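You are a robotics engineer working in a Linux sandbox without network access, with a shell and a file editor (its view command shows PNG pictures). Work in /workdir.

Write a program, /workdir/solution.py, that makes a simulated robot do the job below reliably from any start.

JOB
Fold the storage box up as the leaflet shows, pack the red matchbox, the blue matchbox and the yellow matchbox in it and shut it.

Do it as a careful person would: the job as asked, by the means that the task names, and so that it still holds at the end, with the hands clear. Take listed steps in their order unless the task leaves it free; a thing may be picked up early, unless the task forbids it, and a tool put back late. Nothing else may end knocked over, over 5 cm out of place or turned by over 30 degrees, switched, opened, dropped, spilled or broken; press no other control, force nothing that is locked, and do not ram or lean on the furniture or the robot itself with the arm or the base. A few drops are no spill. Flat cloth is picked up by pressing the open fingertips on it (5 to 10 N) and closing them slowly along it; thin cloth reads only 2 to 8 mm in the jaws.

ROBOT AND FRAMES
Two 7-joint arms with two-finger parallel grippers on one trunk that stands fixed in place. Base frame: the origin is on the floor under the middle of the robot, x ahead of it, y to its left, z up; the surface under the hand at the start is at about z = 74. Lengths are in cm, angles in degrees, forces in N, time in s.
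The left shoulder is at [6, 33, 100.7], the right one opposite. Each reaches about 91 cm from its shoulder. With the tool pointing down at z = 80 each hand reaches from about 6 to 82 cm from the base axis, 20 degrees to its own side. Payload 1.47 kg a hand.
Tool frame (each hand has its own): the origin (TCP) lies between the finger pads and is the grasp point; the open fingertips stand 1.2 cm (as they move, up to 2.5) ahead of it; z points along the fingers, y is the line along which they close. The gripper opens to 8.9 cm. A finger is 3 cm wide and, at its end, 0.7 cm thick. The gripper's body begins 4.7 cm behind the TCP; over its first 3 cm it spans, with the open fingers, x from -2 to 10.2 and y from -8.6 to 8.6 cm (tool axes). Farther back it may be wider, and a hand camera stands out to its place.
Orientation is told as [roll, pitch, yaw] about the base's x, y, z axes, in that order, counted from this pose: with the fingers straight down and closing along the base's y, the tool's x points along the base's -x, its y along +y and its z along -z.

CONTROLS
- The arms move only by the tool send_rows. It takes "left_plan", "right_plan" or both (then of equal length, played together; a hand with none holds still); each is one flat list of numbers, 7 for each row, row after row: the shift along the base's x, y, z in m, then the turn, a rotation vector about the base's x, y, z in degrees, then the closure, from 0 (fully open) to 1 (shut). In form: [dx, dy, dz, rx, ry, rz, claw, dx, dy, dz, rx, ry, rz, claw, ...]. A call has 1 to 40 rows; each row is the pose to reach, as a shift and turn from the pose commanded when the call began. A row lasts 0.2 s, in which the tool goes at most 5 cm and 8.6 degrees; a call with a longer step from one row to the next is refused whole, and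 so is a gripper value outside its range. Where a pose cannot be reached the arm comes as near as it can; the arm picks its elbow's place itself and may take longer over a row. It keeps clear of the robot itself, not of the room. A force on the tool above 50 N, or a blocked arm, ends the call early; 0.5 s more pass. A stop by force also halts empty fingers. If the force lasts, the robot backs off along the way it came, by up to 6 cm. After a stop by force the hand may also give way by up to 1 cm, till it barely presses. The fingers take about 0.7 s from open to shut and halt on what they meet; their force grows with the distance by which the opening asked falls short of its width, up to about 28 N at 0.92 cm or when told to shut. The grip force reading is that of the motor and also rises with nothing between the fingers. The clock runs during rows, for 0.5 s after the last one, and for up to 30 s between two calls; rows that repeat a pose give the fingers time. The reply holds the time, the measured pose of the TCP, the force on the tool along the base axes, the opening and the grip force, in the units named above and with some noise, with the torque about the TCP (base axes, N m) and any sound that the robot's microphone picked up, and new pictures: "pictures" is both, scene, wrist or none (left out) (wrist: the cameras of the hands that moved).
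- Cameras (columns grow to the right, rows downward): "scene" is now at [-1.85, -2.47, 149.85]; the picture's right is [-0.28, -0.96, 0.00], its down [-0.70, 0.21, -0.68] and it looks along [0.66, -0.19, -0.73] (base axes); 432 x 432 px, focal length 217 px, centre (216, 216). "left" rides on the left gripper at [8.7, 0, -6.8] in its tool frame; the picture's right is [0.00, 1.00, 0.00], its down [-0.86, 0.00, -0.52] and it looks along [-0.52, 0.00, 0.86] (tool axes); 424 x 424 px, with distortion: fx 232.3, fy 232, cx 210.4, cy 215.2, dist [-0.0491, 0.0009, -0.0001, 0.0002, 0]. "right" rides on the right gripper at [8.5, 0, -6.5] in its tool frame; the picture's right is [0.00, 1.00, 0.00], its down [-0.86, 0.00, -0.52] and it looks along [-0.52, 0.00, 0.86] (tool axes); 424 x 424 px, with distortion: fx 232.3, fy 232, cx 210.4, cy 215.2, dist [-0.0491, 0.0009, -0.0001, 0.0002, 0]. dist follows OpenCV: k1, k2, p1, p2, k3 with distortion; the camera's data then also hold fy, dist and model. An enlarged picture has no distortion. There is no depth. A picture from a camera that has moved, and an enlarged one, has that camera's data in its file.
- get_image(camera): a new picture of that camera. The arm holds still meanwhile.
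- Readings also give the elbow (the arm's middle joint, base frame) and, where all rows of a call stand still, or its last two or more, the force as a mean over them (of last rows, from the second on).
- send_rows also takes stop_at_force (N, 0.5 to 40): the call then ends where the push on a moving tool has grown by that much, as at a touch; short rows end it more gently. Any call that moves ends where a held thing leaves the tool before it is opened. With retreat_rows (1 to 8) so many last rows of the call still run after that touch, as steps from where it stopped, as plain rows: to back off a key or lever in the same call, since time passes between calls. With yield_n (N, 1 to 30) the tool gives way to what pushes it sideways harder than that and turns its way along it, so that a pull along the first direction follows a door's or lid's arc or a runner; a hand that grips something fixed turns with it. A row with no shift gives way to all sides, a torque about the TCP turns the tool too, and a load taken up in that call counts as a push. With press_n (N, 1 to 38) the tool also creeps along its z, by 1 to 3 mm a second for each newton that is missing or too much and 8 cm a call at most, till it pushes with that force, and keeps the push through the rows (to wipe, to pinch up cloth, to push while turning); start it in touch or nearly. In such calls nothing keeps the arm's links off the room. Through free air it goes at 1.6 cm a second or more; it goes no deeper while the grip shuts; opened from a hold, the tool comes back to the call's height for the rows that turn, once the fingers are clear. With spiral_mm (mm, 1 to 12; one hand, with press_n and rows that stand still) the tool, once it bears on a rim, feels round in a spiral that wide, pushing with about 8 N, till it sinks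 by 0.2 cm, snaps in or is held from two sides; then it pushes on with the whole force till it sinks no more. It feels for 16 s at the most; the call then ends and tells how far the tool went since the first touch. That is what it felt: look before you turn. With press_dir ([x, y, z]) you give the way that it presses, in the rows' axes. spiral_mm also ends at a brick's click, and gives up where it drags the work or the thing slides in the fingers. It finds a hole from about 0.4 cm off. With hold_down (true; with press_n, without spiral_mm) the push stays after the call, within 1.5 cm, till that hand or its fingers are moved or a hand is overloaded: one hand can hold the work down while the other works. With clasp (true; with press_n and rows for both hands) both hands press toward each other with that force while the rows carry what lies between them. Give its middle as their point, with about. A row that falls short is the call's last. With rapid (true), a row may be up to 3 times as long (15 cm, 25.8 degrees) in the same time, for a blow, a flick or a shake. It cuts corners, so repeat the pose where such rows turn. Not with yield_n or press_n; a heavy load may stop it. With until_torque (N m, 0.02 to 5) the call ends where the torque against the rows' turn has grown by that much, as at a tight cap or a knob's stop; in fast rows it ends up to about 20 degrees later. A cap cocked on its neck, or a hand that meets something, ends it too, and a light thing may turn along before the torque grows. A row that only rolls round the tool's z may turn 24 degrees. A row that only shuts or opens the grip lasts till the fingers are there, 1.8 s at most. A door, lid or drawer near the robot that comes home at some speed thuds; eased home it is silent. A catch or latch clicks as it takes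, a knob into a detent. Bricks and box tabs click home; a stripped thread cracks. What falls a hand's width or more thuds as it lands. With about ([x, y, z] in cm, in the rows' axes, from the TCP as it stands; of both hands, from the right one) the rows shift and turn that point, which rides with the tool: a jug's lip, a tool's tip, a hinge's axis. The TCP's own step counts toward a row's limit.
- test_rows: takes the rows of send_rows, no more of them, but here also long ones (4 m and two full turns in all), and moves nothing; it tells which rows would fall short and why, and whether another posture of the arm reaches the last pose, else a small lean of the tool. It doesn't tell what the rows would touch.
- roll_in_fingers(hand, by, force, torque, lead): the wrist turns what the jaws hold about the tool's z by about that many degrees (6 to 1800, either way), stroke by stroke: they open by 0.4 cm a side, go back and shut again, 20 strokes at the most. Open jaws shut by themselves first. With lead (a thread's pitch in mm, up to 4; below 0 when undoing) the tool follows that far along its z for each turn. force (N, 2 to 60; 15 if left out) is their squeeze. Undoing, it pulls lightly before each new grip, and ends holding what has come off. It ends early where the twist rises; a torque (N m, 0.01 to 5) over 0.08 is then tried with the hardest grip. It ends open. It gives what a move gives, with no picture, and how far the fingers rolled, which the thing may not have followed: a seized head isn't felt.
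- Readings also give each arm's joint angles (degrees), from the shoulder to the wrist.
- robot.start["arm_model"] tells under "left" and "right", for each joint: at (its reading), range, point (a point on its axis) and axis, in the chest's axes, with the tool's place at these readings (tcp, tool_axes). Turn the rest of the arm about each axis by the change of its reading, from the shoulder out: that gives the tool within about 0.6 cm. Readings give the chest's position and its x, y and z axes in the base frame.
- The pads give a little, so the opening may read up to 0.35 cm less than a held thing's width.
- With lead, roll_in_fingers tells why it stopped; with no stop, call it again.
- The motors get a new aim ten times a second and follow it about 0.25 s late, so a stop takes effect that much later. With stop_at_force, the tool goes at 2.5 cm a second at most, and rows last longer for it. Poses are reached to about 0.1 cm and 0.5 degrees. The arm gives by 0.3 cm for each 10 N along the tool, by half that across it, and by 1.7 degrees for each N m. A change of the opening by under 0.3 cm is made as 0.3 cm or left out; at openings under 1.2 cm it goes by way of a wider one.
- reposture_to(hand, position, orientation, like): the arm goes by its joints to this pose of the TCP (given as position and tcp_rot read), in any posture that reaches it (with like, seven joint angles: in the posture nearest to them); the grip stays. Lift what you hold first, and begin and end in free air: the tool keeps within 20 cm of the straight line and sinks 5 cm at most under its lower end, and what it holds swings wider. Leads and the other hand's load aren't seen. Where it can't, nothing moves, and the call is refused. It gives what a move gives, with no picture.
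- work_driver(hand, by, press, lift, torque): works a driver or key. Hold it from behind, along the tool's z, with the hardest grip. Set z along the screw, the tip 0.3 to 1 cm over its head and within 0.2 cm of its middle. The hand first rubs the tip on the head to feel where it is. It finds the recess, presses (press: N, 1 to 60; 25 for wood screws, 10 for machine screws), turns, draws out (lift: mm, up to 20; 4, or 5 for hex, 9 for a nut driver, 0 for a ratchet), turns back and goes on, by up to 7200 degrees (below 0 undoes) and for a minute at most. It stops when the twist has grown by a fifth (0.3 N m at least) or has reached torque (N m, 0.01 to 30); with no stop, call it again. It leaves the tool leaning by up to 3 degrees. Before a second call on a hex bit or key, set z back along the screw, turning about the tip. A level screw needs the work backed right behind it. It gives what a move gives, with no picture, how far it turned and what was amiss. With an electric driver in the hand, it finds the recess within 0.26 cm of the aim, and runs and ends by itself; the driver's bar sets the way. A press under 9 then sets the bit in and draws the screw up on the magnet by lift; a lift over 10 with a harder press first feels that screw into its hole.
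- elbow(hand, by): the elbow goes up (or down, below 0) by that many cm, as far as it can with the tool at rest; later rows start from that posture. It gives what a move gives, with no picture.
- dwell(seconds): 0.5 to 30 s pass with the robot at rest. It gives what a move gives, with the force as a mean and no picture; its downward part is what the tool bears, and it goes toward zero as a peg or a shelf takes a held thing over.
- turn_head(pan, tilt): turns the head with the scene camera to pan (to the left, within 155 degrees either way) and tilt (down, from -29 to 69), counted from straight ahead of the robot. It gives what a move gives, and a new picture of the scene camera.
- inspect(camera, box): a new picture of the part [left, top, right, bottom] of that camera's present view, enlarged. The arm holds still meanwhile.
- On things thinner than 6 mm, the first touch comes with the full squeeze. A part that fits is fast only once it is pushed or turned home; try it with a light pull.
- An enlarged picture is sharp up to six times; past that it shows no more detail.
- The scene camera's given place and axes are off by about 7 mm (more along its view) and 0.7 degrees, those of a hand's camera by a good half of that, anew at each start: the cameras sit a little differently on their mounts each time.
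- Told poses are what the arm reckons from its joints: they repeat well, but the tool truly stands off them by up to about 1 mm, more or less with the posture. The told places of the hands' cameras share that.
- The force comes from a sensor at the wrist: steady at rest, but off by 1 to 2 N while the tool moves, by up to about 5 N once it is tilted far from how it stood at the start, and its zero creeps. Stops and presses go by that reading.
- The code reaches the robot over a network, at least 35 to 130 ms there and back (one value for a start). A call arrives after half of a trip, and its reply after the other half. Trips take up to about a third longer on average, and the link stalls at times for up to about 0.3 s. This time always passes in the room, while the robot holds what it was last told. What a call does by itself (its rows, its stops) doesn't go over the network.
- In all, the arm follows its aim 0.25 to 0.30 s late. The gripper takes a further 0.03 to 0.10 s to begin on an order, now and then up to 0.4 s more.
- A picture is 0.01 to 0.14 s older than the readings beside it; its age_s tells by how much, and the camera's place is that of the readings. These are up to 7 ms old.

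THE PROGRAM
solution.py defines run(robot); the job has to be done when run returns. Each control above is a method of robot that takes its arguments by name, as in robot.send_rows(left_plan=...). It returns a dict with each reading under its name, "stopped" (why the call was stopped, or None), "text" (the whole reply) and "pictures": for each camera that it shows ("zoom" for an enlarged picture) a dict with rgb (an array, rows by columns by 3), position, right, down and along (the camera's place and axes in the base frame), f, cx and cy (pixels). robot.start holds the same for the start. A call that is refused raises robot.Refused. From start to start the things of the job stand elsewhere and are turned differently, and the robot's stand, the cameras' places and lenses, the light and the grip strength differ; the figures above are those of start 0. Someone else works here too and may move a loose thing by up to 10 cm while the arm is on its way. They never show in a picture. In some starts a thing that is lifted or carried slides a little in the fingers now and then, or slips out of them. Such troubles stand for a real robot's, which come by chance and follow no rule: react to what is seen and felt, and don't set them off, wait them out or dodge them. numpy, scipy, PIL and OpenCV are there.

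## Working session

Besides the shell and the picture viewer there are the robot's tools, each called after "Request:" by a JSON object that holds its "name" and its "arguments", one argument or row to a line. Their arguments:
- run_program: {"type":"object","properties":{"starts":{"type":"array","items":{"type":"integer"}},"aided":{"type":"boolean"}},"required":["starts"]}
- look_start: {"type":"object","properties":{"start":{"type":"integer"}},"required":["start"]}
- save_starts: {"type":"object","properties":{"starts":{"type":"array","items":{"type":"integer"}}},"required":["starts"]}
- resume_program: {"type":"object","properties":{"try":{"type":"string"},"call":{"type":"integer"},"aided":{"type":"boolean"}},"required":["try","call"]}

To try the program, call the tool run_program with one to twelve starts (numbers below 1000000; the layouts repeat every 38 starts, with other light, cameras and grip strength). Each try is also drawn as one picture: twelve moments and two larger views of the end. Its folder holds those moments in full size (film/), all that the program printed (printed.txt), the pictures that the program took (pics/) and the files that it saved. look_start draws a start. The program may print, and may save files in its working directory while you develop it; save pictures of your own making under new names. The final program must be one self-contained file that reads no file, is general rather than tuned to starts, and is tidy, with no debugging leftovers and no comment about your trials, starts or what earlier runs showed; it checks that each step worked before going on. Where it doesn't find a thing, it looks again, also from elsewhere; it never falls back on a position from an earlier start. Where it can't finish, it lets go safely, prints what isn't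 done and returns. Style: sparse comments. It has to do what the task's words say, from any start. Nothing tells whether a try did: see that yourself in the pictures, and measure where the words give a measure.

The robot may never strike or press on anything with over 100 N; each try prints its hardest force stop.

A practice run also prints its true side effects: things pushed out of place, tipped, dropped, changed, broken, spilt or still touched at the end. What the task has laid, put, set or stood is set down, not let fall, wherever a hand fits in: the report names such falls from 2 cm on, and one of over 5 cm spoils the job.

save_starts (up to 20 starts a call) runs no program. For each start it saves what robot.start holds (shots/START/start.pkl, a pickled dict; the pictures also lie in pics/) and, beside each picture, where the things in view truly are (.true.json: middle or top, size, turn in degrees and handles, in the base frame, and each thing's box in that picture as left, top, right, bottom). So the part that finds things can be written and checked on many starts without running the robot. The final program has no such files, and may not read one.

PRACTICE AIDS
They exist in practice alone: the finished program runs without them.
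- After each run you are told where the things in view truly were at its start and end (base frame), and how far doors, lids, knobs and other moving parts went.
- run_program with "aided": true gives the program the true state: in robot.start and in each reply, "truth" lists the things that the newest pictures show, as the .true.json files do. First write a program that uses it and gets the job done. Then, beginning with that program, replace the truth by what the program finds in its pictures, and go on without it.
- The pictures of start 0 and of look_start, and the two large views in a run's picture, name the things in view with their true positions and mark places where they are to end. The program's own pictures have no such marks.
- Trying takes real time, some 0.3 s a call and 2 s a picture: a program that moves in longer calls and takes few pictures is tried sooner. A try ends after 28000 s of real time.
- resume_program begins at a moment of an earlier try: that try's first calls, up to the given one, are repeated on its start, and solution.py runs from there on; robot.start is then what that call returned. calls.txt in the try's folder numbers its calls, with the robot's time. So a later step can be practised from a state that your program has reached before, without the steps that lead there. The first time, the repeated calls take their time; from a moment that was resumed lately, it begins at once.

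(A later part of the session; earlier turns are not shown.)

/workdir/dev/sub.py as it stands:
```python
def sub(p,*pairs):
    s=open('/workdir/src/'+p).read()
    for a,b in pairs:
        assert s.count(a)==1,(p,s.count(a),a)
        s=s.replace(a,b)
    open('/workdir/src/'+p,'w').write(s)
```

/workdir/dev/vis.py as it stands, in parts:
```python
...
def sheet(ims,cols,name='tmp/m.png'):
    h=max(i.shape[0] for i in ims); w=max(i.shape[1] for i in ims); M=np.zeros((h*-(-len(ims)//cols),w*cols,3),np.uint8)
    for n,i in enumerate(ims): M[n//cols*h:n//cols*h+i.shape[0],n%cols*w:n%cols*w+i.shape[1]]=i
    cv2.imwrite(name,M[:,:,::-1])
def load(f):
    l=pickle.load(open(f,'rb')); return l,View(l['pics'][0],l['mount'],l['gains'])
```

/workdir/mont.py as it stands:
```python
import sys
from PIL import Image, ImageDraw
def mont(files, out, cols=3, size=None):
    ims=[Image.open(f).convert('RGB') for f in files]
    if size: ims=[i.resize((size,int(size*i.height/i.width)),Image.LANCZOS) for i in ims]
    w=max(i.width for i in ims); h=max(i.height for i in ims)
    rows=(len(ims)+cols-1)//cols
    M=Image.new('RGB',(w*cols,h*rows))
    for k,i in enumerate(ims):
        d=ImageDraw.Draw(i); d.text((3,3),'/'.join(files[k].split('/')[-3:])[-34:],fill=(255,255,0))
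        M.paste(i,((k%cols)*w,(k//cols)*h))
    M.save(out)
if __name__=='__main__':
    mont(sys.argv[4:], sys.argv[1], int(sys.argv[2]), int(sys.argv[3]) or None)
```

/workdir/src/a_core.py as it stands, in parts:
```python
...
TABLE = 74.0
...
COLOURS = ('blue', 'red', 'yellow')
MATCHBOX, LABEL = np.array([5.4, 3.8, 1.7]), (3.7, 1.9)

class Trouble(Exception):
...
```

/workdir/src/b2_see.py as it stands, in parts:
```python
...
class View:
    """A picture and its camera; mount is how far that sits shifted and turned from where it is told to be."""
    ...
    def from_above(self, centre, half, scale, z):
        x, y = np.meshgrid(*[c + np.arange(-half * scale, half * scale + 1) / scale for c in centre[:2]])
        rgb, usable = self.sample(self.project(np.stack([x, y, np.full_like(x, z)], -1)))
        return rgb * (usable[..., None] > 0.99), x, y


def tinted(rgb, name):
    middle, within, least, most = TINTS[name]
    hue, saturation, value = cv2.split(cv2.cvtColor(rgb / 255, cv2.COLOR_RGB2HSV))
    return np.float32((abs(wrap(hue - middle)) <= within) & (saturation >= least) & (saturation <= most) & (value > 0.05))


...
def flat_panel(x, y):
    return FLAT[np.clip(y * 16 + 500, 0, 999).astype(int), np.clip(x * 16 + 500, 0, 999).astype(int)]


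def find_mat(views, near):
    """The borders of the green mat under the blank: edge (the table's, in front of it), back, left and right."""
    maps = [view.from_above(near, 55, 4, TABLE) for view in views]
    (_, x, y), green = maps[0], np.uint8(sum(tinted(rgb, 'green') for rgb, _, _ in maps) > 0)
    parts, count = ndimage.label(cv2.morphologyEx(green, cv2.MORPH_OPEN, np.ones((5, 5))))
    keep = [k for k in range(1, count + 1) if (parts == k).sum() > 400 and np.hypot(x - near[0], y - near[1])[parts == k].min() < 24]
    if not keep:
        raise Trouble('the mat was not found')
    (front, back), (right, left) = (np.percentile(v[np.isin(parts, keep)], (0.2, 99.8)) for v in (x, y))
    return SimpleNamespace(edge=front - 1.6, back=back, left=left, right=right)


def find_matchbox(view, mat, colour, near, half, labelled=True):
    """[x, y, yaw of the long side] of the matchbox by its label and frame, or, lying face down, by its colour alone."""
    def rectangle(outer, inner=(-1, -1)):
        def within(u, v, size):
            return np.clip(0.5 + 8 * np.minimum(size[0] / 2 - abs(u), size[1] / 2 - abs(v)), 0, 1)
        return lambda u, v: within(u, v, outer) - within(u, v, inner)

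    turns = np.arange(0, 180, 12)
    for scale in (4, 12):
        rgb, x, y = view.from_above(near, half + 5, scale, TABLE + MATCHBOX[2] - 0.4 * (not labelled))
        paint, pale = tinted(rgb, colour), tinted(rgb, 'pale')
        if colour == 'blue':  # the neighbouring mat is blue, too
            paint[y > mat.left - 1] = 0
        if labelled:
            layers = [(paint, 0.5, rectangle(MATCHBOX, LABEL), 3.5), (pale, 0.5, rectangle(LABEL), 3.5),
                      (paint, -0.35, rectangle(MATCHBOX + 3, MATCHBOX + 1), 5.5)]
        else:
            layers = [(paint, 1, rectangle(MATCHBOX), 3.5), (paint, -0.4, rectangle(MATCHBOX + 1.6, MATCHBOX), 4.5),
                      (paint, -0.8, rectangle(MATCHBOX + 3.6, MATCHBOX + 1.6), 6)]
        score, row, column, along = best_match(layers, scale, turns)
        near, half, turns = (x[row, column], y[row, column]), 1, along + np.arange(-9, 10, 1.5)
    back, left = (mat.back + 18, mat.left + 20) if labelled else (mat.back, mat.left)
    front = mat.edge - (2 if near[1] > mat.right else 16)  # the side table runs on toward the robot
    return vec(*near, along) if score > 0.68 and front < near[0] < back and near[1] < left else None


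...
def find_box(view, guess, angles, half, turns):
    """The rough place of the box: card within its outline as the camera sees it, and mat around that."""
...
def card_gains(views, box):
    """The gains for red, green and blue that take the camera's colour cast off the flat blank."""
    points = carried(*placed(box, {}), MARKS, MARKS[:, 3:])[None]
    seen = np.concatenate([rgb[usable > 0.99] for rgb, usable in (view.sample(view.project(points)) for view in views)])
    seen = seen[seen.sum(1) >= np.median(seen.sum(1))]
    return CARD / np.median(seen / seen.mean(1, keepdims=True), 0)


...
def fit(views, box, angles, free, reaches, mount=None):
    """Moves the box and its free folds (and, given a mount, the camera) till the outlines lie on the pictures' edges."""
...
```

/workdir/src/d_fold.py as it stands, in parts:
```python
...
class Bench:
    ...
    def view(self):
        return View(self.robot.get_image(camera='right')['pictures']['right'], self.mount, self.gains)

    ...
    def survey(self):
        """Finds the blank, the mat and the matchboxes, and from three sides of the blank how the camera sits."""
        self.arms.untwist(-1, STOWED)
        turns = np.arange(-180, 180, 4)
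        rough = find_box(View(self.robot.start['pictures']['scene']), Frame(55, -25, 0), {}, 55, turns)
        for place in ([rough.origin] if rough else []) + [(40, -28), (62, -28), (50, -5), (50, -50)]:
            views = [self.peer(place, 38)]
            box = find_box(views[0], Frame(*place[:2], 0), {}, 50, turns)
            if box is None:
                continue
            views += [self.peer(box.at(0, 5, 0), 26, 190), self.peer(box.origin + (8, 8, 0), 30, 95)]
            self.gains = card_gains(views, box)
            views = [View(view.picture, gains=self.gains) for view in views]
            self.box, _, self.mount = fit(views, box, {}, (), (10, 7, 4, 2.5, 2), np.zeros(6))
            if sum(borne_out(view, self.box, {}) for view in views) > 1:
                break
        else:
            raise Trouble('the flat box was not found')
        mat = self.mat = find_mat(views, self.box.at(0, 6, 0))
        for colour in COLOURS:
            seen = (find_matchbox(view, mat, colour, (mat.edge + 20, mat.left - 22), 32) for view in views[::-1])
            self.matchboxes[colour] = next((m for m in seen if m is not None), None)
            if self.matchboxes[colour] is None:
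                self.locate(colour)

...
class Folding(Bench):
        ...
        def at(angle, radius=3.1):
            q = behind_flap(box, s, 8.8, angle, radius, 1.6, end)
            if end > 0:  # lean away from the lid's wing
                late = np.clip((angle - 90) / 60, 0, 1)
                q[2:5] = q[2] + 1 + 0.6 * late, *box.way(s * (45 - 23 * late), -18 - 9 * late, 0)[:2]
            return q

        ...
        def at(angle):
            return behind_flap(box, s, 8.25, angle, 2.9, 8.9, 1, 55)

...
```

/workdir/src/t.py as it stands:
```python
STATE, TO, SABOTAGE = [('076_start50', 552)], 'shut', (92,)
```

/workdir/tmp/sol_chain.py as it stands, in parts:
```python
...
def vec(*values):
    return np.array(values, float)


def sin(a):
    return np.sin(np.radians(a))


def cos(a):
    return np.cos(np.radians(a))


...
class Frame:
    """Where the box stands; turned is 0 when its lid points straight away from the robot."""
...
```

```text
Letting go because the right hand could not reach its pose.
Letting go because the fold does not stay.
Not done: fold the front, fold the back, fold the left back ear, fold the right back ear, fold the left front ear, fold the right front ear, fold the right outer, fold the left outer, lock the left wall, lock the right wall, pack the blue matchbox, pack the red matchbox, pack the yellow matchbox, fold the right wing, fold the tuck, fold the left wing, shut the lid.

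start 37: the program ran to its end; ended at 1133 s after 597 calls; force stops 0; side effects: none; picture: runs/081_start37/film.png
truly, at the start (base frame, cm): storage box middle [38.3, -17.9, 74.1], turned -89.0 degrees; red matchbox middle [56.2, 1.8, 74.8], turned -96.0 degrees; storage box inside top [38.7, -17.9, 74.2], turned -89.0 degrees; blue matchbox middle [56.7, -46.3, 74.8], turned 105.0 degrees; yellow matchbox middle [66.3, 4.6, 74.8], turned 161.0 degrees; short paste brush middle [49.4, 6.5, 83.6], turned -90.0 degrees; glue pot middle [48.5, 6.5, 77.3], turned -90.0 degrees; red little drawer middle [54.5, 15.0, 79.2], turned -86.0 degrees; yellow little drawer middle [41.0, 15.5, 79.2], turned 0.0 degrees; storage box left back ear middle [46.0, -7.1, 74.1], turned to 0.0 degrees (shut 90.0, open 0.0); storage box left lid wing middle [54.3, -7.9, 74.1], turned to 0.0 degrees (shut 90.0, open 0.0); storage box left inner wall middle [38.1, -0.7, 74.1], turned to 0.0 degrees (shut 90.0, open 0.0); storage box left wall top middle [38.1, -3.6, 74.1], turned to 0.0 degrees (shut 90.0, open 0.0); storage box left outer wall middle [38.1, -6.6, 74.1], turned to -0.0 degrees (shut 90.0, open 0.0); storage box right wall top middle [38.4, -32.1, 74.1], turned to 0.0 degrees (shut 90.0, open 0.0); storage box right inner wall middle [38.5, -35.0, 74.1], turned to 0.0 degrees (shut 90.0, open 0.0)
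truly, at the end (base frame, cm): storage box middle [36.5, -32.9, 74.1], turned -75.0 degrees; red matchbox middle [37.4, -37.6, 75.0], turned -166.0 degrees; yellow matchbox middle [36.3, -32.8, 75.0], turned -165.0 degrees; storage box right wall top middle [38.6, -41.0, 79.5], turned to 88.4 degrees (shut 90.0, open 0.0); storage box left wall top middle [34.3, -24.8, 79.5], turned to 88.5 degrees (shut 90.0, open 0.0); storage box left front ear middle [31.4, -25.6, 76.6], turned to 89.5 degrees (shut 90.0, open 0.0); storage box right outer wall middle [38.7, -41.2, 76.8], turned to 89.5 degrees (shut 90.0, open 0.0); storage box left outer wall middle [34.3, -24.6, 76.8], turned to 89.5 degrees (shut 90.0, open 0.0); storage box right lid wing middle [38.4, -40.3, 77.3], turned to 91.4 degrees (shut 90.0, open 0.0); storage box left lid wing middle [34.4, -25.4, 77.3], turned to 90.0 degrees (shut 90.0, open 0.0); storage box left inner wall middle [34.4, -25.1, 76.9], turned to 90.8 degrees (shut 90.0, open 0.0); storage box right back ear middle [41.5, -40.2, 76.6], turned to 89.5 degrees (shut 90.0, open 0.0); storage box left back ear middle [37.2, -24.0, 76.6], turned to 89.5 degrees (shut 90.0, open 0.0); storage box lid middle [36.5, -32.9, 79.3], turned to 91.5 degrees (shut 90.0, open 0.0); storage box front wall middle [31.3, -34.2, 76.8], turned to 89.7 degrees (shut 90.0, open 0.0); storage box tuck flap middle [31.5, -34.2, 76.7], turned to 88.0 degrees (shut 90.0, open 0.0)
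truly, parts that move: storage box left back ear turns from 90 (shut) to 0 (open) degrees: 0 at the start, -4 to 160.9 on the way, 89.5 at the end; storage box left lid wing turns from 90 (shut) to 0 (open) degrees: 0 at the start, -4.2 to 151.9 on the way, 90 at the end; storage box left inner wall turns from 90 (shut) to 0 (open) degrees: 0 at the start, 0 to 101.5 on the way, 90.8 at the end; storage box left wall top turns from 90 (shut) to 0 (open) degrees: 0 at the start, -0.3 to 99.7 on the way, 88.5 at the end; storage box left outer wall turns from 90 (shut) to 0 (open) degrees: -0 at the start, -0.1 to 90.5 on the way, 89.5 at the end; storage box right wall top turns from 90 (shut) to 0 (open) degrees: 0 at the start, 0 to 103.5 on the way, 88.4 at the end; storage box right inner wall turns from 90 (shut) to 0 (open) degrees: 0 at the start, 0 to 109.1 on the way, 90.8 at the end; storage box right outer wall turns from 90 (shut) to 0 (open) degrees: -0 at the start, -0 to 90.5 on the way, 89.5 at the end
The box is folded, packed and shut.
```

```bash
cd /workdir && ls runs/081_start32/pics | head -30; python mont.py tmp/m.png 3 420 $(ls runs/081_start32/pics/*right.png | sed -n '2,7p'); sed -n '55,100p' runs/081_start36/calls.txt | cut -c1-200
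```

```text
000_left.json
000_left.png
000_right.json
000_right.png
000_scene.json
000_scene.png
005_right.json
005_right.png
017_right.json
017_right.png
019_right.json
019_right.png
022_right.json
022_right.png
024_right.json
024_right.png
027_right.json
027_right.png
029_right.json
029_right.png
031_right.json
031_right.png
034_right.json
034_right.png
036_right.json
036_right.png
038_right.json
038_right.png
042_right.json
042_right.png
55 90.4 s send_rows
56 90.5 s get_image
57 93.6 s send_rows
58 95.3 s send_rows
59 96.7 s send_rows
60 98.0 s send_rows
61 105.0 s send_rows
62 105.9 s send_rows
63 108.8 s send_rows
64 108.9 s get_image
65 112.3 s send_rows
66 112.4 s get_image
67 114.7 s send_rows
68 115.8 s send_rows
69 119.9 s send_rows
70 121.2 s send_rows
71 124.6 s send_rows
72 125.5 s send_rows
73 126.5 s send_rows
74 129.4 s send_rows
75 129.5 s get_image
76 129.8 s test_rows
77 133.3 s send_rows
78 133.4 s get_image
79 134.4 s send_rows
80 136.0 s send_rows
81 137.9 s send_rows
82 138.7 s send_rows
83 140.0 s send_rows
84 144.5 s send_rows
85 147.4 s send_rows
86 149.0 s send_rows
87 150.1 s send_rows
88 150.2 s get_image
89 155.2 s send_rows
90 155.3 s get_image
91 158.0 s send_rows
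92 158.9 s send_rows
93 159.8 s send_rows
94 160.6 s send_rows
95 161.5 s send_rows
96 162.3 s send_rows
97 163.6 s send_rows
98 167.8 s send_rows
99 170.3 s send_rows
100 172.3 s send_rows
```

View /workdir/tmp/m.png

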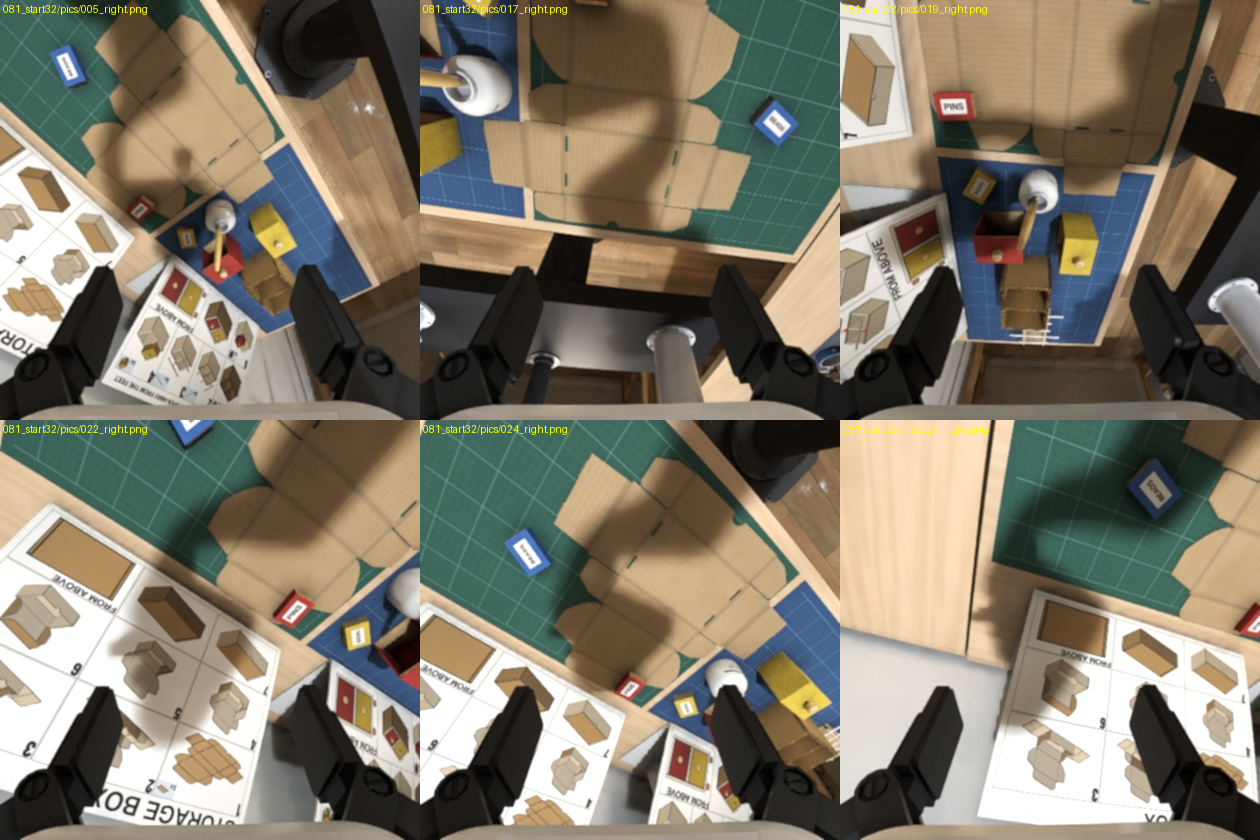

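```bash
cd /workdir && cat runs/081_start32/pics/019_right.json | head -c 600; cat > dev/off32.py <<'EOF'
import sys; sys.path.insert(0,'dev')
from vis import *
import json, solution as S
def pic(f):
    j=json.load(open(f[:-4]+'.json')); j['rgb']=cv2.imread(f)[:,:,::-1].copy()
    for k in ('position','right','down','along'): j[k]=np.array(j[k],float)
    return j
fs=sorted(glob.glob('runs/081_start32/pics/*right.png'))[1:]
P=[pic(f) for f in fs]
views=[View(p) for p in P[:3]]
box=find_box(views[0],Frame(50,-12,0),{},50,np.arange(-180,180,4))
gains=card_gains(views,box); views=[View(p,gains=gains) for p in P[:3]]
box,_,mount=fit(views,box,{},(),(10,7,4,2.5,2),np.zeros(6)); mat=find_mat(views,box.at(0,6,0)); print(box.origin,gains,mount,mat)
bm=S.best_match
def spy(*a):
    r=bm(*a); print('   score %.2f'%r[0],end=''); return r
S.best_match=spy
ims=[]
for k in (0,2,3,4):
    v=View(P[k],mount,gains); print(k,find_matchbox(v,mat,'yellow',(68.8,7.1),18), find_matchbox(v,mat,'yellow',(68.8,7.1),3))
    rgb,x,y=v.from_above((68.8,7.1),6,20,75.7)
    ims+= [np.uint8(np.clip(rgb,0,255)), np.uint8(np.dstack([tinted(rgb,'yellow'),tinted(rgb,'pale'),0*x])*255)]
    hsv=cv2.cvtColor(rgb/255,cv2.COLOR_RGB2HSV); u=(x-68.8)*cos(60)+(y-7.1)*sin(60); w=(y-7.1)*cos(60)-(x-68.8)*sin(60)
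    print('label',np.percentile(hsv[(abs(u)<1.85)&(abs(w)<.95)],(10,50,90),axis=0).round(2).T.tolist(),'frame',np.percentile(hsv[(abs(u)<2.6)&(abs(w)<1.8)&((abs(u)>2)|(abs(w)>1.1))],(10,50,90),axis=0).round(2).T.tolist())
sheet(ims,4)
EOF
python dev/off32.py
```

```text
{"position": [58.94, -10.13, 111.86], "right": [-0.9958, -0.0911, 0.0006], "down": [-0.0776, 0.8517, 0.5182], "along": [-0.0477, 0.516, -0.8553], "f": 232.3, "cx": 210.4, "cy": 215.2, "fy": 232.0, "dist": [-0.0491, 0.0009, -0.0001, 0.0002, 0], "model": "radial", "age_s": 0.088}[ 49.94598278 -12.22273912  74.        ] [1.00778737 0.98866037 1.00279934] [ 0.39003719 -0.37415547  0.15832835  0.21024522  0.187931    0.30780887] namespace(edge=np.float64(39.84352305934936), back=np.float64(75.44352305934936), left=np.float64(-19.30095267101543), right=np.float64(-48.55095267101543))
   score 0.75   score 0.76   score 0.75   score 0.760 None None
label [[30.14, 32.24, 35.43], [0.26, 0.3, 0.42], [0.35, 0.43, 0.46]] frame [[36.76, 37.96, 39.17], [0.43, 0.59, 0.66], [0.27, 0.37, 0.41]]
   score 0.86   score 0.89   score 0.86   score 0.892 None None
label [[29.78, 31.74, 35.47], [0.23, 0.26, 0.38], [0.3, 0.39, 0.41]] frame [[37.92, 39.17, 39.99], [0.57, 0.68, 0.72], [0.27, 0.32, 0.35]]
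   score 0.75   score 0.75   score 0.75   score 0.753 None None
label [[11.15, 37.81, 45.98], [0.03, 0.08, 0.49], [0.76, 0.9, 1.01]] frame [[42.18, 45.72, 204.26], [0.08, 0.38, 0.58], [0.36, 0.86, 0.96]]
   score 0.50   score 0.50   score 0.50   score 0.504 None None
label [[0.0, 0.0, 24.2], [0.0, 0.0, 0.04], [0.0, 0.0, 1.01]] frame [[0.0, 0.0, 46.14], [0.0, 0.0, 0.52], [0.0, 0.0, 0.96]]
```

View /workdir/tmp/m.png

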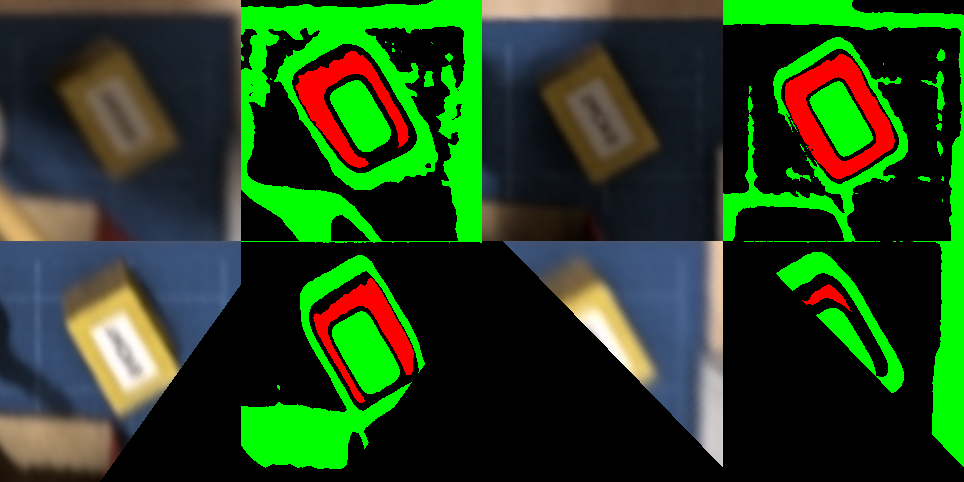

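```bash
cd /workdir && cat > dev/surveys.py <<'EOF'
import sys; sys.path.insert(0,'dev')
from vis import *
import json, os
def pic(f):
    j=json.load(open(f[:-4]+'.json')); j['rgb']=cv2.imread(f)[:,:,::-1].copy()
    for k in ('position','right','down','along'): j[k]=np.array(j[k],float)
    return j
if __name__=='__main__':
    out={}
    for d in sorted(glob.glob('runs/0[678][0-9]_start*')):
        if int(d[5:8])<62: continue
        fs=sorted(glob.glob(d+'/pics/*right.png'))[1:4]
        if len(fs)<3 or not os.path.exists(d+'/calls.txt'): continue
        if int(os.path.basename(fs[2])[:3])>30: continue
        P=[pic(f) for f in fs]; views=[View(p) for p in P]
        if abs(P[0]['position'][2]-119)>8: continue
        box=find_box(views[0],Frame(*P[0]['position'][:2],0),{},50,np.arange(-180,180,4))
        if box is None: print(d,'none'); continue
        gains=card_gains(views,box); views=[View(p,gains=gains) for p in P]
        box,_,mount=fit(views,box,{},(),(10,7,4,2.5,2),np.zeros(6))
        m=find_mat(views,box.at(0,6,0)); print(d,vec(m.edge,m.back,m.left,m.right).round(1),'size %.1f %.1f'%(m.back-m.edge-1.6,m.left-m.right),flush=True)
        out[d]=dict(P=P,gains=gains,mount=mount,box=(*box.origin[:2],box.turned),old=vec(m.edge,m.back,m.left,m.right))
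    pickle.dump(out,open('tmp/surveys.pkl','wb'))
EOF
timeout 560 python dev/surveys.py
```

```text
runs/068_start0 [ 36.7  75.6  -4.7 -54.5] size 37.2 49.8
runs/068_start11 [ 37.2  75.5   0.3 -49.2] size 36.8 49.5
runs/068_start16 [ 41.7  80.8  -4.6 -54.6] size 37.5 50.0
runs/068_start17 [ 41.6  80.4  -4.9 -54.7] size 37.2 49.8
runs/068_start19 [ 36.7  75.3  -4.5 -54.5] size 37.0 50.0
runs/068_start2 [ 42.   80.6   0.4 -49.4] size 37.0 49.8
runs/068_start3 [ 27.   65.8   0.5 -49.5] size 37.2 50.0
runs/068_start4 [ 47.   85.4  -4.5 -54.2] size 36.8 49.8
runs/068_start5 [ 46.8  85.4   0.3 -49.2] size 37.0 49.5
runs/068_start7 [ 41.9  80.5   0.4 -49.6] size 37.0 50.0
runs/068_start8 [ 27.   65.4   0.4 -49.6] size 36.8 50.0
runs/068_start9 [ 41.8  80.7  -4.6 -54.4] size 37.3 49.8
runs/069_start20 [ 36.7  75.6  -4.5 -54.5] size 37.2 50.0
runs/069_start21 [ 42.   80.6  -4.7 -54.7] size 37.0 50.0
runs/069_start22 [ 46.9  85.5   0.3 -49.5] size 37.0 49.8
runs/069_start23 [ 41.9  80.5   0.3 -49.4] size 37.0 49.8
runs/069_start24 [ 47.   85.6   0.2 -49.6] size 37.0 49.8
runs/069_start25 [ 26.9  65.5  -9.5 -59.3] size 37.0 49.8
runs/069_start26 [ 46.8  85.4  -4.9 -54.4] size 37.0 49.5
runs/069_start27 [ 37.2  75.5  -4.3 -54.3] size 36.8 50.0
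runs/069_start28 [ 36.8  75.6   0.6 -49.4] size 37.2 50.0
runs/069_start29 [ 27.   65.3   0.3 -49.7] size 36.8 50.0
runs/070_start23 [ 41.9  80.5   0.3 -49.4] size 37.0 49.8
runs/070_start25 [ 26.8  65.4  -9.5 -59.3] size 37.0 49.8
runs/070_start28 [ 36.7  75.6   0.6 -49.4] size 37.2 50.0
runs/076_start39 [ 46.8  85.7  -4.5 -54.5] size 37.3 50.0
runs/076_start44 [ 36.8  75.4   0.5 -49.3] size 37.0 49.8
runs/076_start48 [ 37.1  75.5   0.3 -49.4] size 36.7 49.8
runs/076_start50 [ 46.8  85.4   0.4 -49.6] size 37.0 50.0
runs/076_start51 [ 41.8  80.4   0.2 -49.5] size 37.0 49.8
runs/076_start52 [ 27.3  65.9   0.7 -49. ] size 37.0 49.8
runs/076_start53 [ 22.1  60.4  -4.6 -54.4] size 36.8 49.8
runs/076_start56 [ 36.9  75.5  -9.6 -59.3] size 37.0 49.8
runs/076_start61 [ 42.   80.3   0.7 -49.6] size 36.8 50.2
runs/076_start63 [ 27.4  65.5  -9.6 -59.3] size 36.5 49.8
runs/076_start66 [ 36.8  75.4   0.5 -49.5] size 37.0 50.0
runs/076_start67 [ 26.8  65.7   0.4 -49.6] size 37.2 50.0
runs/077_start52 [ 27.3  65.9   0.7 -49. ] size 37.0 49.8
runs/081_start30 [ 27.   65.1 -14.6 -48.8] size 36.5 34.1
runs/081_start31 [ 36.9  75.7   0.4 -49.6] size 37.2 50.0
runs/081_start32 [ 37.1  75.4 -19.3 -48.5] size 36.7 29.2
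runs/081_start33 [ 31.5  70.3  -4.7 -54.5] size 37.2 49.8
runs/081_start34 [ 46.6  85.5   0.7 -49.8] size 37.2 50.5
runs/081_start35 [ 41.9  80.5   0.6 -49.2] size 37.0 49.8
runs/081_start36 [ 22.   60.4  -4.5 -54.3] size 36.8 49.8
runs/081_start37 [ 26.8  65.2   0.2 -49.6] size 36.7 49.9
runs/081_start77 [ 46.7  85.6  -4.6 -54.6] size 37.2 50.0
runs/081_start79 [ 26.9  65.2   0.4 -49.1] size 36.8 49.5
runs/081_start85 [ 41.6  80.2  -4.5 -54.5] size 37.0 50.0
runs/081_start88 [ 46.7  85.5   0.5 -49.3] size 37.2 49.8
```

```bash
cd /workdir && sed -n '89,130p' runs/081_start36/calls.txt | tr '\n' ';'; ls runs/081_start36 runs/081_start36/pics | tr '\n' ' '
```

```text
89 155.2 s send_rows;90 155.3 s get_image;91 158.0 s send_rows;92 158.9 s send_rows;93 159.8 s send_rows;94 160.6 s send_rows;95 161.5 s send_rows;96 162.3 s send_rows;97 163.6 s send_rows;98 167.8 s send_rows;99 170.3 s send_rows;100 172.3 s send_rows;101 175.1 s send_rows;102 175.2 s get_image;103 178.6 s send_rows;104 181.1 s send_rows;105 181.2 s get_image;106 182.6 s send_rows;107 183.5 s send_rows;108 184.4 s send_rows;109 185.2 s send_rows;110 186.1 s send_rows;111 187.0 s send_rows;112 187.8 s send_rows;113 189.9 s send_rows;114 192.3 s send_rows;115 192.4 s get_image;116 195.9 s send_rows;117 198.3 s send_rows;118 198.4 s get_image;119 199.9 s send_rows;120 200.7 s send_rows;121 201.6 s send_rows;122 202.4 s send_rows;123 203.3 s send_rows;124 204.2 s send_rows;125 205.0 s send_rows;126 207.1 s send_rows;127 209.6 s send_rows;128 209.7 s get_image;129 213.2 s send_rows;130 214.1 s send_rows;runs/081_start36: calls.txt film film.png pics printed.txt solution.py  runs/081_start36/pics: 000_left.json 000_left.png 000_right.json 000_right.png 000_scene.json 000_scene.png 005_right.json 005_right.png 008_right.json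 008_right.png 010_right.json 010_right.png 016_right.json 016_right.png 029_right.json 029_right.png 035_right.json 035_right.png 037_right.json 037_right.png 039_right.json 039_right.png 052_right.json 052_right.png 055_right.json 055_right.png 068_right.json 068_right.png 070_right.json 070_right.png 080_right.json 080_right.png 083_right.json 083_right.png 094_right.json 094_right.png 098_right.json 098_right.png 109_right.json 109_right.png 112_right.json 112_right.png 126_right.json 126_right.png 129_right.json 129_right.png 141_right.json 141_right.png 144_right.json 144_right.png 155_right.json 155_right.png 161_right.json 161_right.png 164_right.json 164_right.png 175_right.json 175_right.png 179_right.json 179_right.png 189_right.json 189_right.png 193_right.json 193_right.png 204_right.json 204_right.png 
```

View /workdir/runs/081_start36/film.png

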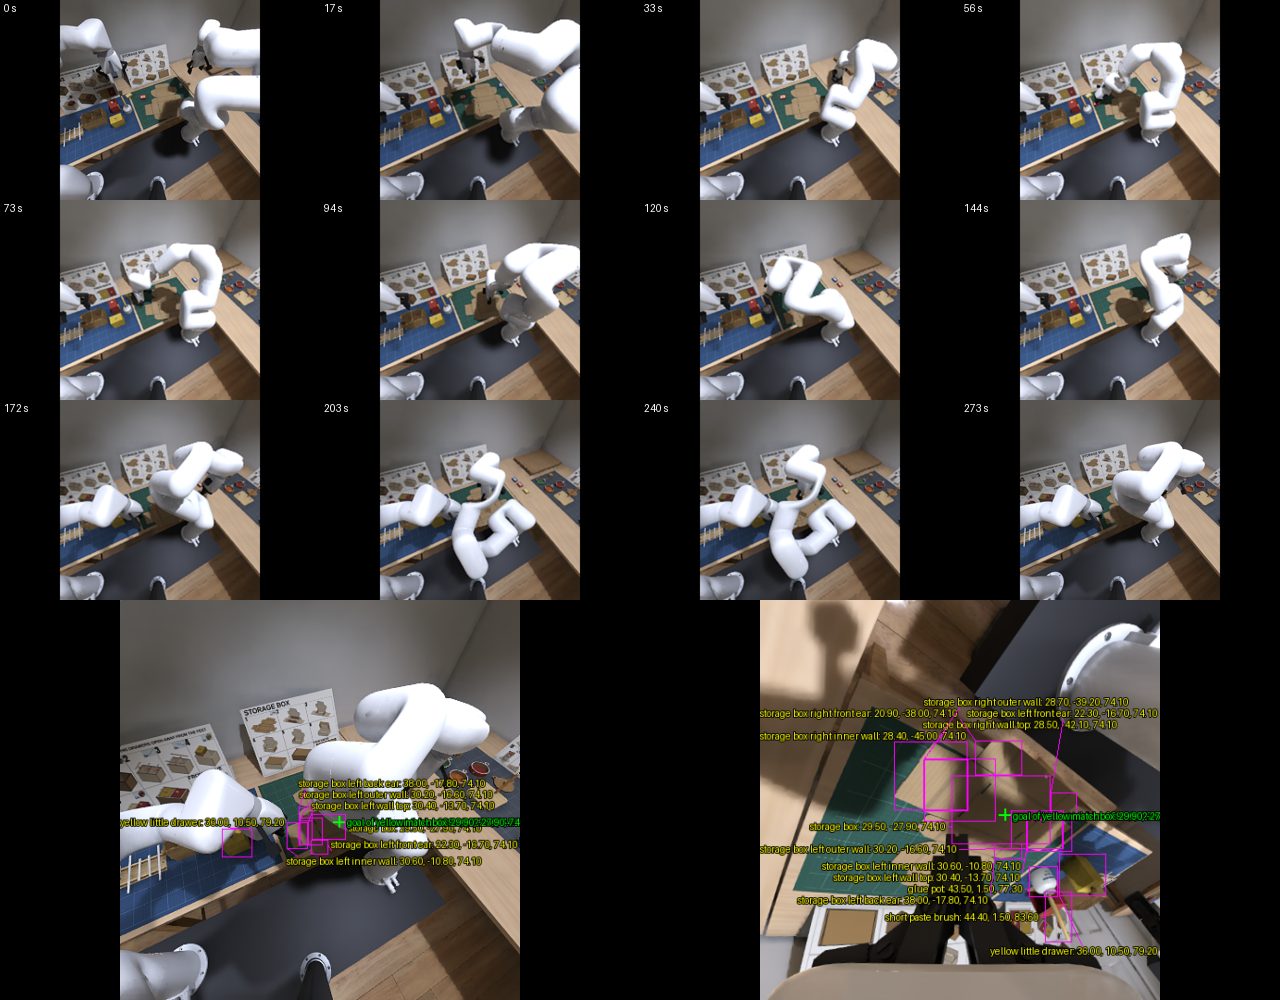

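```bash
cd /workdir && cat > dev/ed.py <<'EOF'
from sub import sub
import re
s=open('/workdir/src/b2_see.py').read()
a=s.index('def find_mat('); b=s.index('def find_matchbox(')
s=s[:a]+'''def find_mat(views, box):
    """The borders of the green mat under the blank: edge (the table's, in front of it), back, left and right."""
    maps = [view.from_above(box.at(0, 6, 0), 60, 4, TABLE) for view in views]
    (_, x, y), seen = maps[0], sum(rgb.any(2) for rgb, _, _ in maps) > 0
    green = ndimage.binary_opening(sum(tinted(rgb, 'green') for rgb, _, _ in maps) > 0, np.ones((3, 3)))
    local = box.local(np.stack([x, y, x], -1))
    bare = seen & ~green & (flat_panel(local[..., 0], local[..., 1]) < 0)
    score = ndimage.uniform_filter(green - 0.5 * bare, 4 * MAT[::-1] + 1, mode='constant')
    if score.max() < 0.15:
        raise Trouble('the mat was not found')
    (front, right), (back, left) = vec(x.flat[score.argmax()], y.flat[score.argmax()]) + np.outer((-0.5, 0.5), MAT)
    return SimpleNamespace(edge=front - 1.6, back=back, left=left, right=right)


'''+s[b:]
open('/workdir/src/b2_see.py','w').write(s)
sub('a_core.py',("MATCHBOX, LABEL = np.array([5.4, 3.8, 1.7]), (3.7, 1.9)","MAT, MATCHBOX, LABEL = np.array([37, 50]), np.array([5.4, 3.8, 1.7]), (3.7, 1.9)"))
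sub('d_fold.py',("find_mat(views, self.box.at(0, 6, 0))","find_mat(views, self.box)"))
EOF
cd dev && python ed.py && cd .. && echo "STATE, TO, SABOTAGE = None, 'front', None" > src/t.py && ./mk.sh src/y_aid.py src/t.py && cat > dev/matt.py <<'EOF'
from surveys import *
import solution as S
uf=ndimage.uniform_filter; best=[0]
def spy(*a,**k):
    r=uf(*a,**k); best[0]=r.max(); return r
ndimage.uniform_filter=spy
for d,s in pickle.load(open('tmp/surveys.pkl','rb')).items():
    views=[View(p,s['mount'],s['gains']) for p in s['P']]
    m=find_mat(views,Frame(*s['box'])); v=vec(m.edge,m.back,m.left,m.right)
    print(d[5:],v[[0,2]].round(1),(v-s['old']).round(1),'%.2f'%best[0],end=' | ')
EOF
python dev/matt.py
```

```text
068_start0 [36.7 -4.7] [ 0.  -0.2  0.  -0.2] 0.40 | 068_start11 [37.2  0.3] [ 0.   0.2  0.  -0.5] 0.39 | 068_start16 [41.9 -4.6] [ 0.2 -0.2  0.   0. ] 0.40 | 068_start17 [41.6 -4.9] [ 0.  -0.2  0.  -0.2] 0.39 | 068_start19 [36.7 -4.5] [0. 0. 0. 0.] 0.38 | 068_start2 [42.   0.6] [0.  0.  0.2 0. ] 0.38 | 068_start3 [27.   0.5] [ 0.  -0.2  0.   0. ] 0.38 | 068_start4 [47.  -4.2] [0.  0.2 0.2 0. ] 0.39 | 068_start5 [46.8  0.6] [ 0.   0.   0.2 -0.2] 0.37 | 068_start7 [41.9  0.4] [0. 0. 0. 0.] 0.40 | 068_start8 [26.8  0.4] [-0.2  0.   0.   0. ] 0.40 | 068_start9 [41.8 -4.6] [ 0.  -0.2  0.  -0.2] 0.38 | 069_start20 [37.  -4.5] [0.2 0.  0.  0. ] 0.44 | 069_start21 [42.  -4.7] [0. 0. 0. 0.] 0.40 | 069_start22 [46.6  0.5] [-0.3 -0.2  0.2  0. ] 0.41 | 069_start23 [41.9  0.3] [ 0.   0.   0.  -0.2] 0.45 | 069_start24 [47.   0.4] [0.  0.  0.2 0. ] 0.42 | 069_start25 [26.9 -9.5] [ 0.   0.   0.  -0.2] 0.41 | 069_start26 [46.8 -4.9] [ 0.   0.   0.  -0.5] 0.41 | 069_start27 [36.9 -4.3] [-0.2  0.   0.   0. ] 0.41 | 069_start28 [37.   0.6] [0.2 0.  0.  0. ] 0.40 | 069_start29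 [26.7  0.3] [-0.2  0.   0.   0. ] 0.45 | 070_start23 [41.9  0.3] [ 0.   0.   0.  -0.2] 0.45 | 070_start25 [26.8 -9.5] [ 0.   0.   0.  -0.2] 0.41 | 070_start28 [37.   0.6] [0.2 0.  0.  0. ] 0.40 | 076_start39 [46.8 -4.5] [ 0.  -0.2  0.   0. ] 0.43 | 076_start44 [36.8  0.5] [ 0.   0.   0.  -0.2] 0.37 | 076_start48 [36.9  0.3] [-0.2  0.   0.  -0.2] 0.40 | 076_start50 [46.8  0.4] [0. 0. 0. 0.] 0.40 | 076_start51 [41.8  0.5] [0.  0.  0.2 0. ] 0.40 | 076_start52 [27.   0.7] [-0.2 -0.2  0.  -0.2] 0.38 | 076_start53 [21.8 -4.4] [-0.2  0.   0.2  0. ] 0.41 | 076_start56 [36.9 -9.6] [ 0.   0.   0.  -0.2] 0.43 | 076_start61 [41.7  0.4] [-0.2  0.  -0.2  0. ] 0.46 | 076_start63 [26.9 -9.6] [-0.5  0.   0.  -0.2] 0.41 | 076_start66 [36.8  0.5] [0. 0. 0. 0.] 0.40 | 076_start67 [26.8  0.4] [ 0.  -0.2  0.   0. ] 0.47 | 077_start52 [27.   0.7] [-0.2 -0.2  0.  -0.2] 0.38 | 081_start30 [26.7  0.7] [-0.2  0.2 15.4 -0.5] 0.37 | 081_start31 [36.9  0.4] [ 0.  -0.2  0.   0. ] 0.43 | 081_start32 [36.8  0.7] [-0.2  0.  20.  -0.8] 0.33 | 081_start33 [31.5 -4.5] [ 0.  -0.2  0.2  0. ] 0.41 | 081_start34 [46.9  0.4] [ 0.2  0.  -0.2  0.2] 0.42 | 081_start35 [41.9  0.6] [ 0.   0.   0.  -0.2] 0.45 | 081_start36 [21.8 -4.5] [-0.2  0.   0.  -0.2] 0.39 | 081_start37 [26.6  0.2] [-0.2  0.   0.  -0.1] 0.41 | 081_start77 [47.  -4.6] [0.2 0.  0.  0. ] 0.43 | 081_start79 [26.9  0.4] [ 0.   0.2  0.  -0.5] 0.37 | 081_start85 [41.6 -4.5] [0. 0. 0. 0.] 0.39 | 081_start88 [46.7  0.7] [ 0.  -0.2  0.2  0. ] 0.38 | 
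```

Request:
{"name": "run_program", "arguments": {
  "starts": [32,36],
  "aided": true
}}

```text
start 32: the program ran to its end; ended at 276 s after 156 calls; force stops 0; side effects: none; picture: runs/082_start32/film.png
truly, at the start (base frame, cm): storage box middle [49.9, -12.3, 74.1], turned -88.0 degrees; red matchbox middle [71.7, -5.8, 75.0], turned -174.0 degrees; storage box inside top [50.3, -12.3, 74.2], turned -88.0 degrees; blue matchbox middle [60.8, -32.5, 74.8], turned -113.0 degrees; yellow matchbox middle [68.8, 7.1, 74.8], turned 60.0 degrees; short paste brush middle [59.4, 6.5, 83.6], turned -90.0 degrees; yellow little drawer middle [51.0, 15.5, 79.2], turned 0.0 degrees; storage box right front ear middle [42.5, -23.3, 74.1], turned to -0.0 degrees (shut 90.0, open 0.0); storage box left front ear middle [41.6, -2.0, 74.1], turned to -0.0 degrees (shut 90.0, open 0.0); storage box right outer wall middle [50.4, -23.6, 74.1], turned to -0.0 degrees (shut 90.0, open 0.0); storage box left inner wall middle [49.2, 4.8, 74.1], turned to -0.0 degrees (shut 90.0, open 0.0); storage box right wall top middle [50.5, -26.5, 74.1], turned to -0.0 degrees (shut 90.0, open 0.0); storage box front wall middle [41.9, -12.6, 74.1], turned to 0.0 degrees (shut 90.0, open 0.0); storage box right inner wall middle [50.6, -29.4, 74.1], turned to -0.0 degrees (shut 90.0, open 0.0); storage box left wall top middle [49.4, 1.9, 74.1], turned to -0.0 degrees (shut 90.0, open 0.0); storage box left outer wall middle [49.5, -1.0, 74.1], turned to 0.0 degrees (shut 90.0, open 0.0)
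truly, at the end (base frame, cm): storage box middle [44.0, -14.3, 74.1], turned -93.0 degrees; red matchbox middle [48.5, -66.7, 74.8], turned -180.0 degrees; storage box inside top [44.4, -14.3, 74.2], turned -93.0 degrees; blue matchbox middle [56.4, -66.6, 74.8], turned 180.0 degrees; yellow matchbox middle [40.6, -66.7, 74.8], turned 0.0 degrees; yellow little drawer middle [51.0, 15.5, 79.2], turned 0.0 degrees; storage box left front ear middle [39.0, -3.3, 76.6], turned to -0.7 degrees (shut 90.0, open 0.0); storage box right front ear middle [37.7, -24.6, 76.6], turned to -0.7 degrees (shut 90.0, open 0.0); storage box right inner wall middle [42.9, -31.4, 74.1], turned to -0.0 degrees (shut 90.0, open 0.0); storage box left inner wall middle [45.0, 2.8, 74.1], turned to 0.0 degrees (shut 90.0, open 0.0); storage box right wall top middle [43.1, -28.5, 74.1], turned to 0.0 degrees (shut 90.0, open 0.0); storage box left wall top middle [44.8, -0.1, 74.1], turned to 0.0 degrees (shut 90.0, open 0.0); storage box right outer wall middle [43.3, -25.6, 74.1], turned to 0.0 degrees (shut 90.0, open 0.0); storage box left outer wall middle [44.7, -3.0, 74.1], turned to 0.0 degrees (shut 90.0, open 0.0); short paste brush middle [59.4, 6.5, 83.6], turned -90.0 degrees; storage box right back ear middle [51.2, -25.5, 74.2], turned to 1.3 degrees (shut 90.0, open 0.0)
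truly, parts that move: storage box right front ear turns from 90 (shut) to 0 (open) degrees: -0 at the start, -5.6 to 0.2 on the way, -0.7 at the end; storage box left front ear turns from 90 (shut) to 0 (open) degrees: -0 at the start, -5.6 to -0 on the way, -0.7 at the end; storage box right outer wall turns from 90 (shut) to 0 (open) degrees: -0 at the start, -0 to 0.1 on the way, 0 at the end; storage box left inner wall turns from 90 (shut) to 0 (open) degrees: -0 at the start, -0 to -0 on the way, 0 at the end; storage box right wall top turns from 90 (shut) to 0 (open) degrees: -0 at the start, -0 to -0 on the way, 0 at the end; storage box front wall turns from 90 (shut) to 0 (open) degrees: 0 at the start, 0 to 140.4 on the way, 83.4 at the end; storage box right inner wall turns from 90 (shut) to 0 (open) degrees: -0 at the start, -0 to -0 on the way, -0 at the end; storage box left wall top turns from 90 (shut) to 0 (open) degrees: -0 at the start, -0 to -0 on the way, 0 at the end
end 156 front t276

start 36: the program ran to its end; ended at 225 s after 117 calls; force stops 0; side effects: none; picture: runs/082_start36/film.png
truly, at the start (base frame, cm): storage box middle [33.0, -30.5, 74.1], turned -104.0 degrees; red matchbox middle [50.5, -14.0, 74.8], turned 74.0 degrees; storage box inside top [33.4, -30.6, 74.2], turned -104.0 degrees; blue matchbox middle [48.4, -52.2, 74.8], turned 154.0 degrees; yellow matchbox middle [57.7, -3.2, 74.8], turned -70.0 degrees; short paste brush middle [44.4, 1.5, 83.6], turned -90.0 degrees; red little drawer middle [49.5, 10.0, 79.2], turned -86.0 degrees; storage box right back ear middle [38.1, -42.7, 74.1], turned to 0.0 degrees (shut 90.0, open 0.0); glue pot middle [43.5, 1.5, 77.3], turned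 -90.0 degrees; storage box right inner wall middle [28.9, -47.1, 74.1], turned to 0.0 degrees (shut 90.0, open 0.0); storage box right wall top middle [29.6, -44.3, 74.1], turned to 0.0 degrees (shut 90.0, open 0.0); storage box right outer wall middle [30.3, -41.5, 74.1], turned to -0.0 degrees (shut 90.0, open 0.0); storage box right lid wing middle [46.4, -43.8, 74.1], turned to 0.0 degrees (shut 90.0, open 0.0); yellow little drawer middle [36.0, 10.5, 79.2], turned 0.0 degrees; storage box right front ear middle [22.8, -39.0, 74.1], turned to -0.0 degrees (shut 90.0, open 0.0); storage box back wall middle [40.9, -32.4, 74.1], turned to -0.0 degrees (shut 90.0, open 0.0)
truly, at the end (base frame, cm): storage box middle [30.7, -20.4, 74.1], turned -94.0 degrees; red matchbox middle [40.9, -69.6, 74.8], turned 0.0 degrees; storage box inside top [31.1, -20.5, 74.2], turned -94.0 degrees; blue matchbox middle [48.5, -69.2, 74.8], turned 180.0 degrees; yellow matchbox middle [32.2, -69.6, 74.8], turned 0.0 degrees; yellow little drawer middle [36.0, 10.5, 79.2], turned 0.0 degrees; storage box left front ear middle [25.7, -9.4, 76.6], turned to -0.6 degrees (shut 90.0, open 0.0); storage box right front ear middle [24.3, -30.7, 76.6], turned to -0.6 degrees (shut 90.0, open 0.0); storage box right inner wall middle [29.5, -37.5, 74.1], turned to -0.0 degrees (shut 90.0, open 0.0); storage box left inner wall middle [31.8, -3.4, 74.1], turned to 0.0 degrees (shut 90.0, open 0.0); short paste brush middle [44.4, 1.5, 83.6], turned -90.0 degrees; storage box right wall top middle [29.7, -34.6, 74.1], turned to -0.0 degrees (shut 90.0, open 0.0); storage box left wall top middle [31.6, -6.3, 74.1], turned to 0.0 degrees (shut 90.0, open 0.0); storage box right outer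 wall middle [29.9, -31.7, 74.1], turned to 0.0 degrees (shut 90.0, open 0.0); storage box left outer wall middle [31.4, -9.2, 74.1], turned to 0.0 degrees (shut 90.0, open 0.0); glue pot middle [43.5, 1.5, 77.3], turned -90.0 degrees
truly, parts that move: storage box right back ear turns from 90 (shut) to 0 (open) degrees: 0 at the start, 0 to 1.4 on the way, 1.3 at the end; storage box right inner wall turns from 90 (shut) to 0 (open) degrees: 0 at the start, 0 to 0 on the way, -0 at the end; storage box right wall top turns from 90 (shut) to 0 (open) degrees: 0 at the start, 0 to 0 on the way, -0 at the end; storage box right outer wall turns from 90 (shut) to 0 (open) degrees: -0 at the start, -0 to 0.2 on the way, 0 at the end; storage box right lid wing turns from 90 (shut) to 0 (open) degrees: 0 at the start, 0 to 1.4 on the way, 1.4 at the end; storage box right front ear turns from 90 (shut) to 0 (open) degrees: -0 at the start, -5.8 to 0.1 on the way, -0.6 at the end; storage box back wall turns from 90 (shut) to 0 (open) degrees: -0 at the start, -0 to -0 on the way, 0 at the end; storage box lid turns from 90 (shut) to 0 (open) degrees: -0 at the start, -0 to 0.1 on the way, -0 at the end
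end 117 front t225
```

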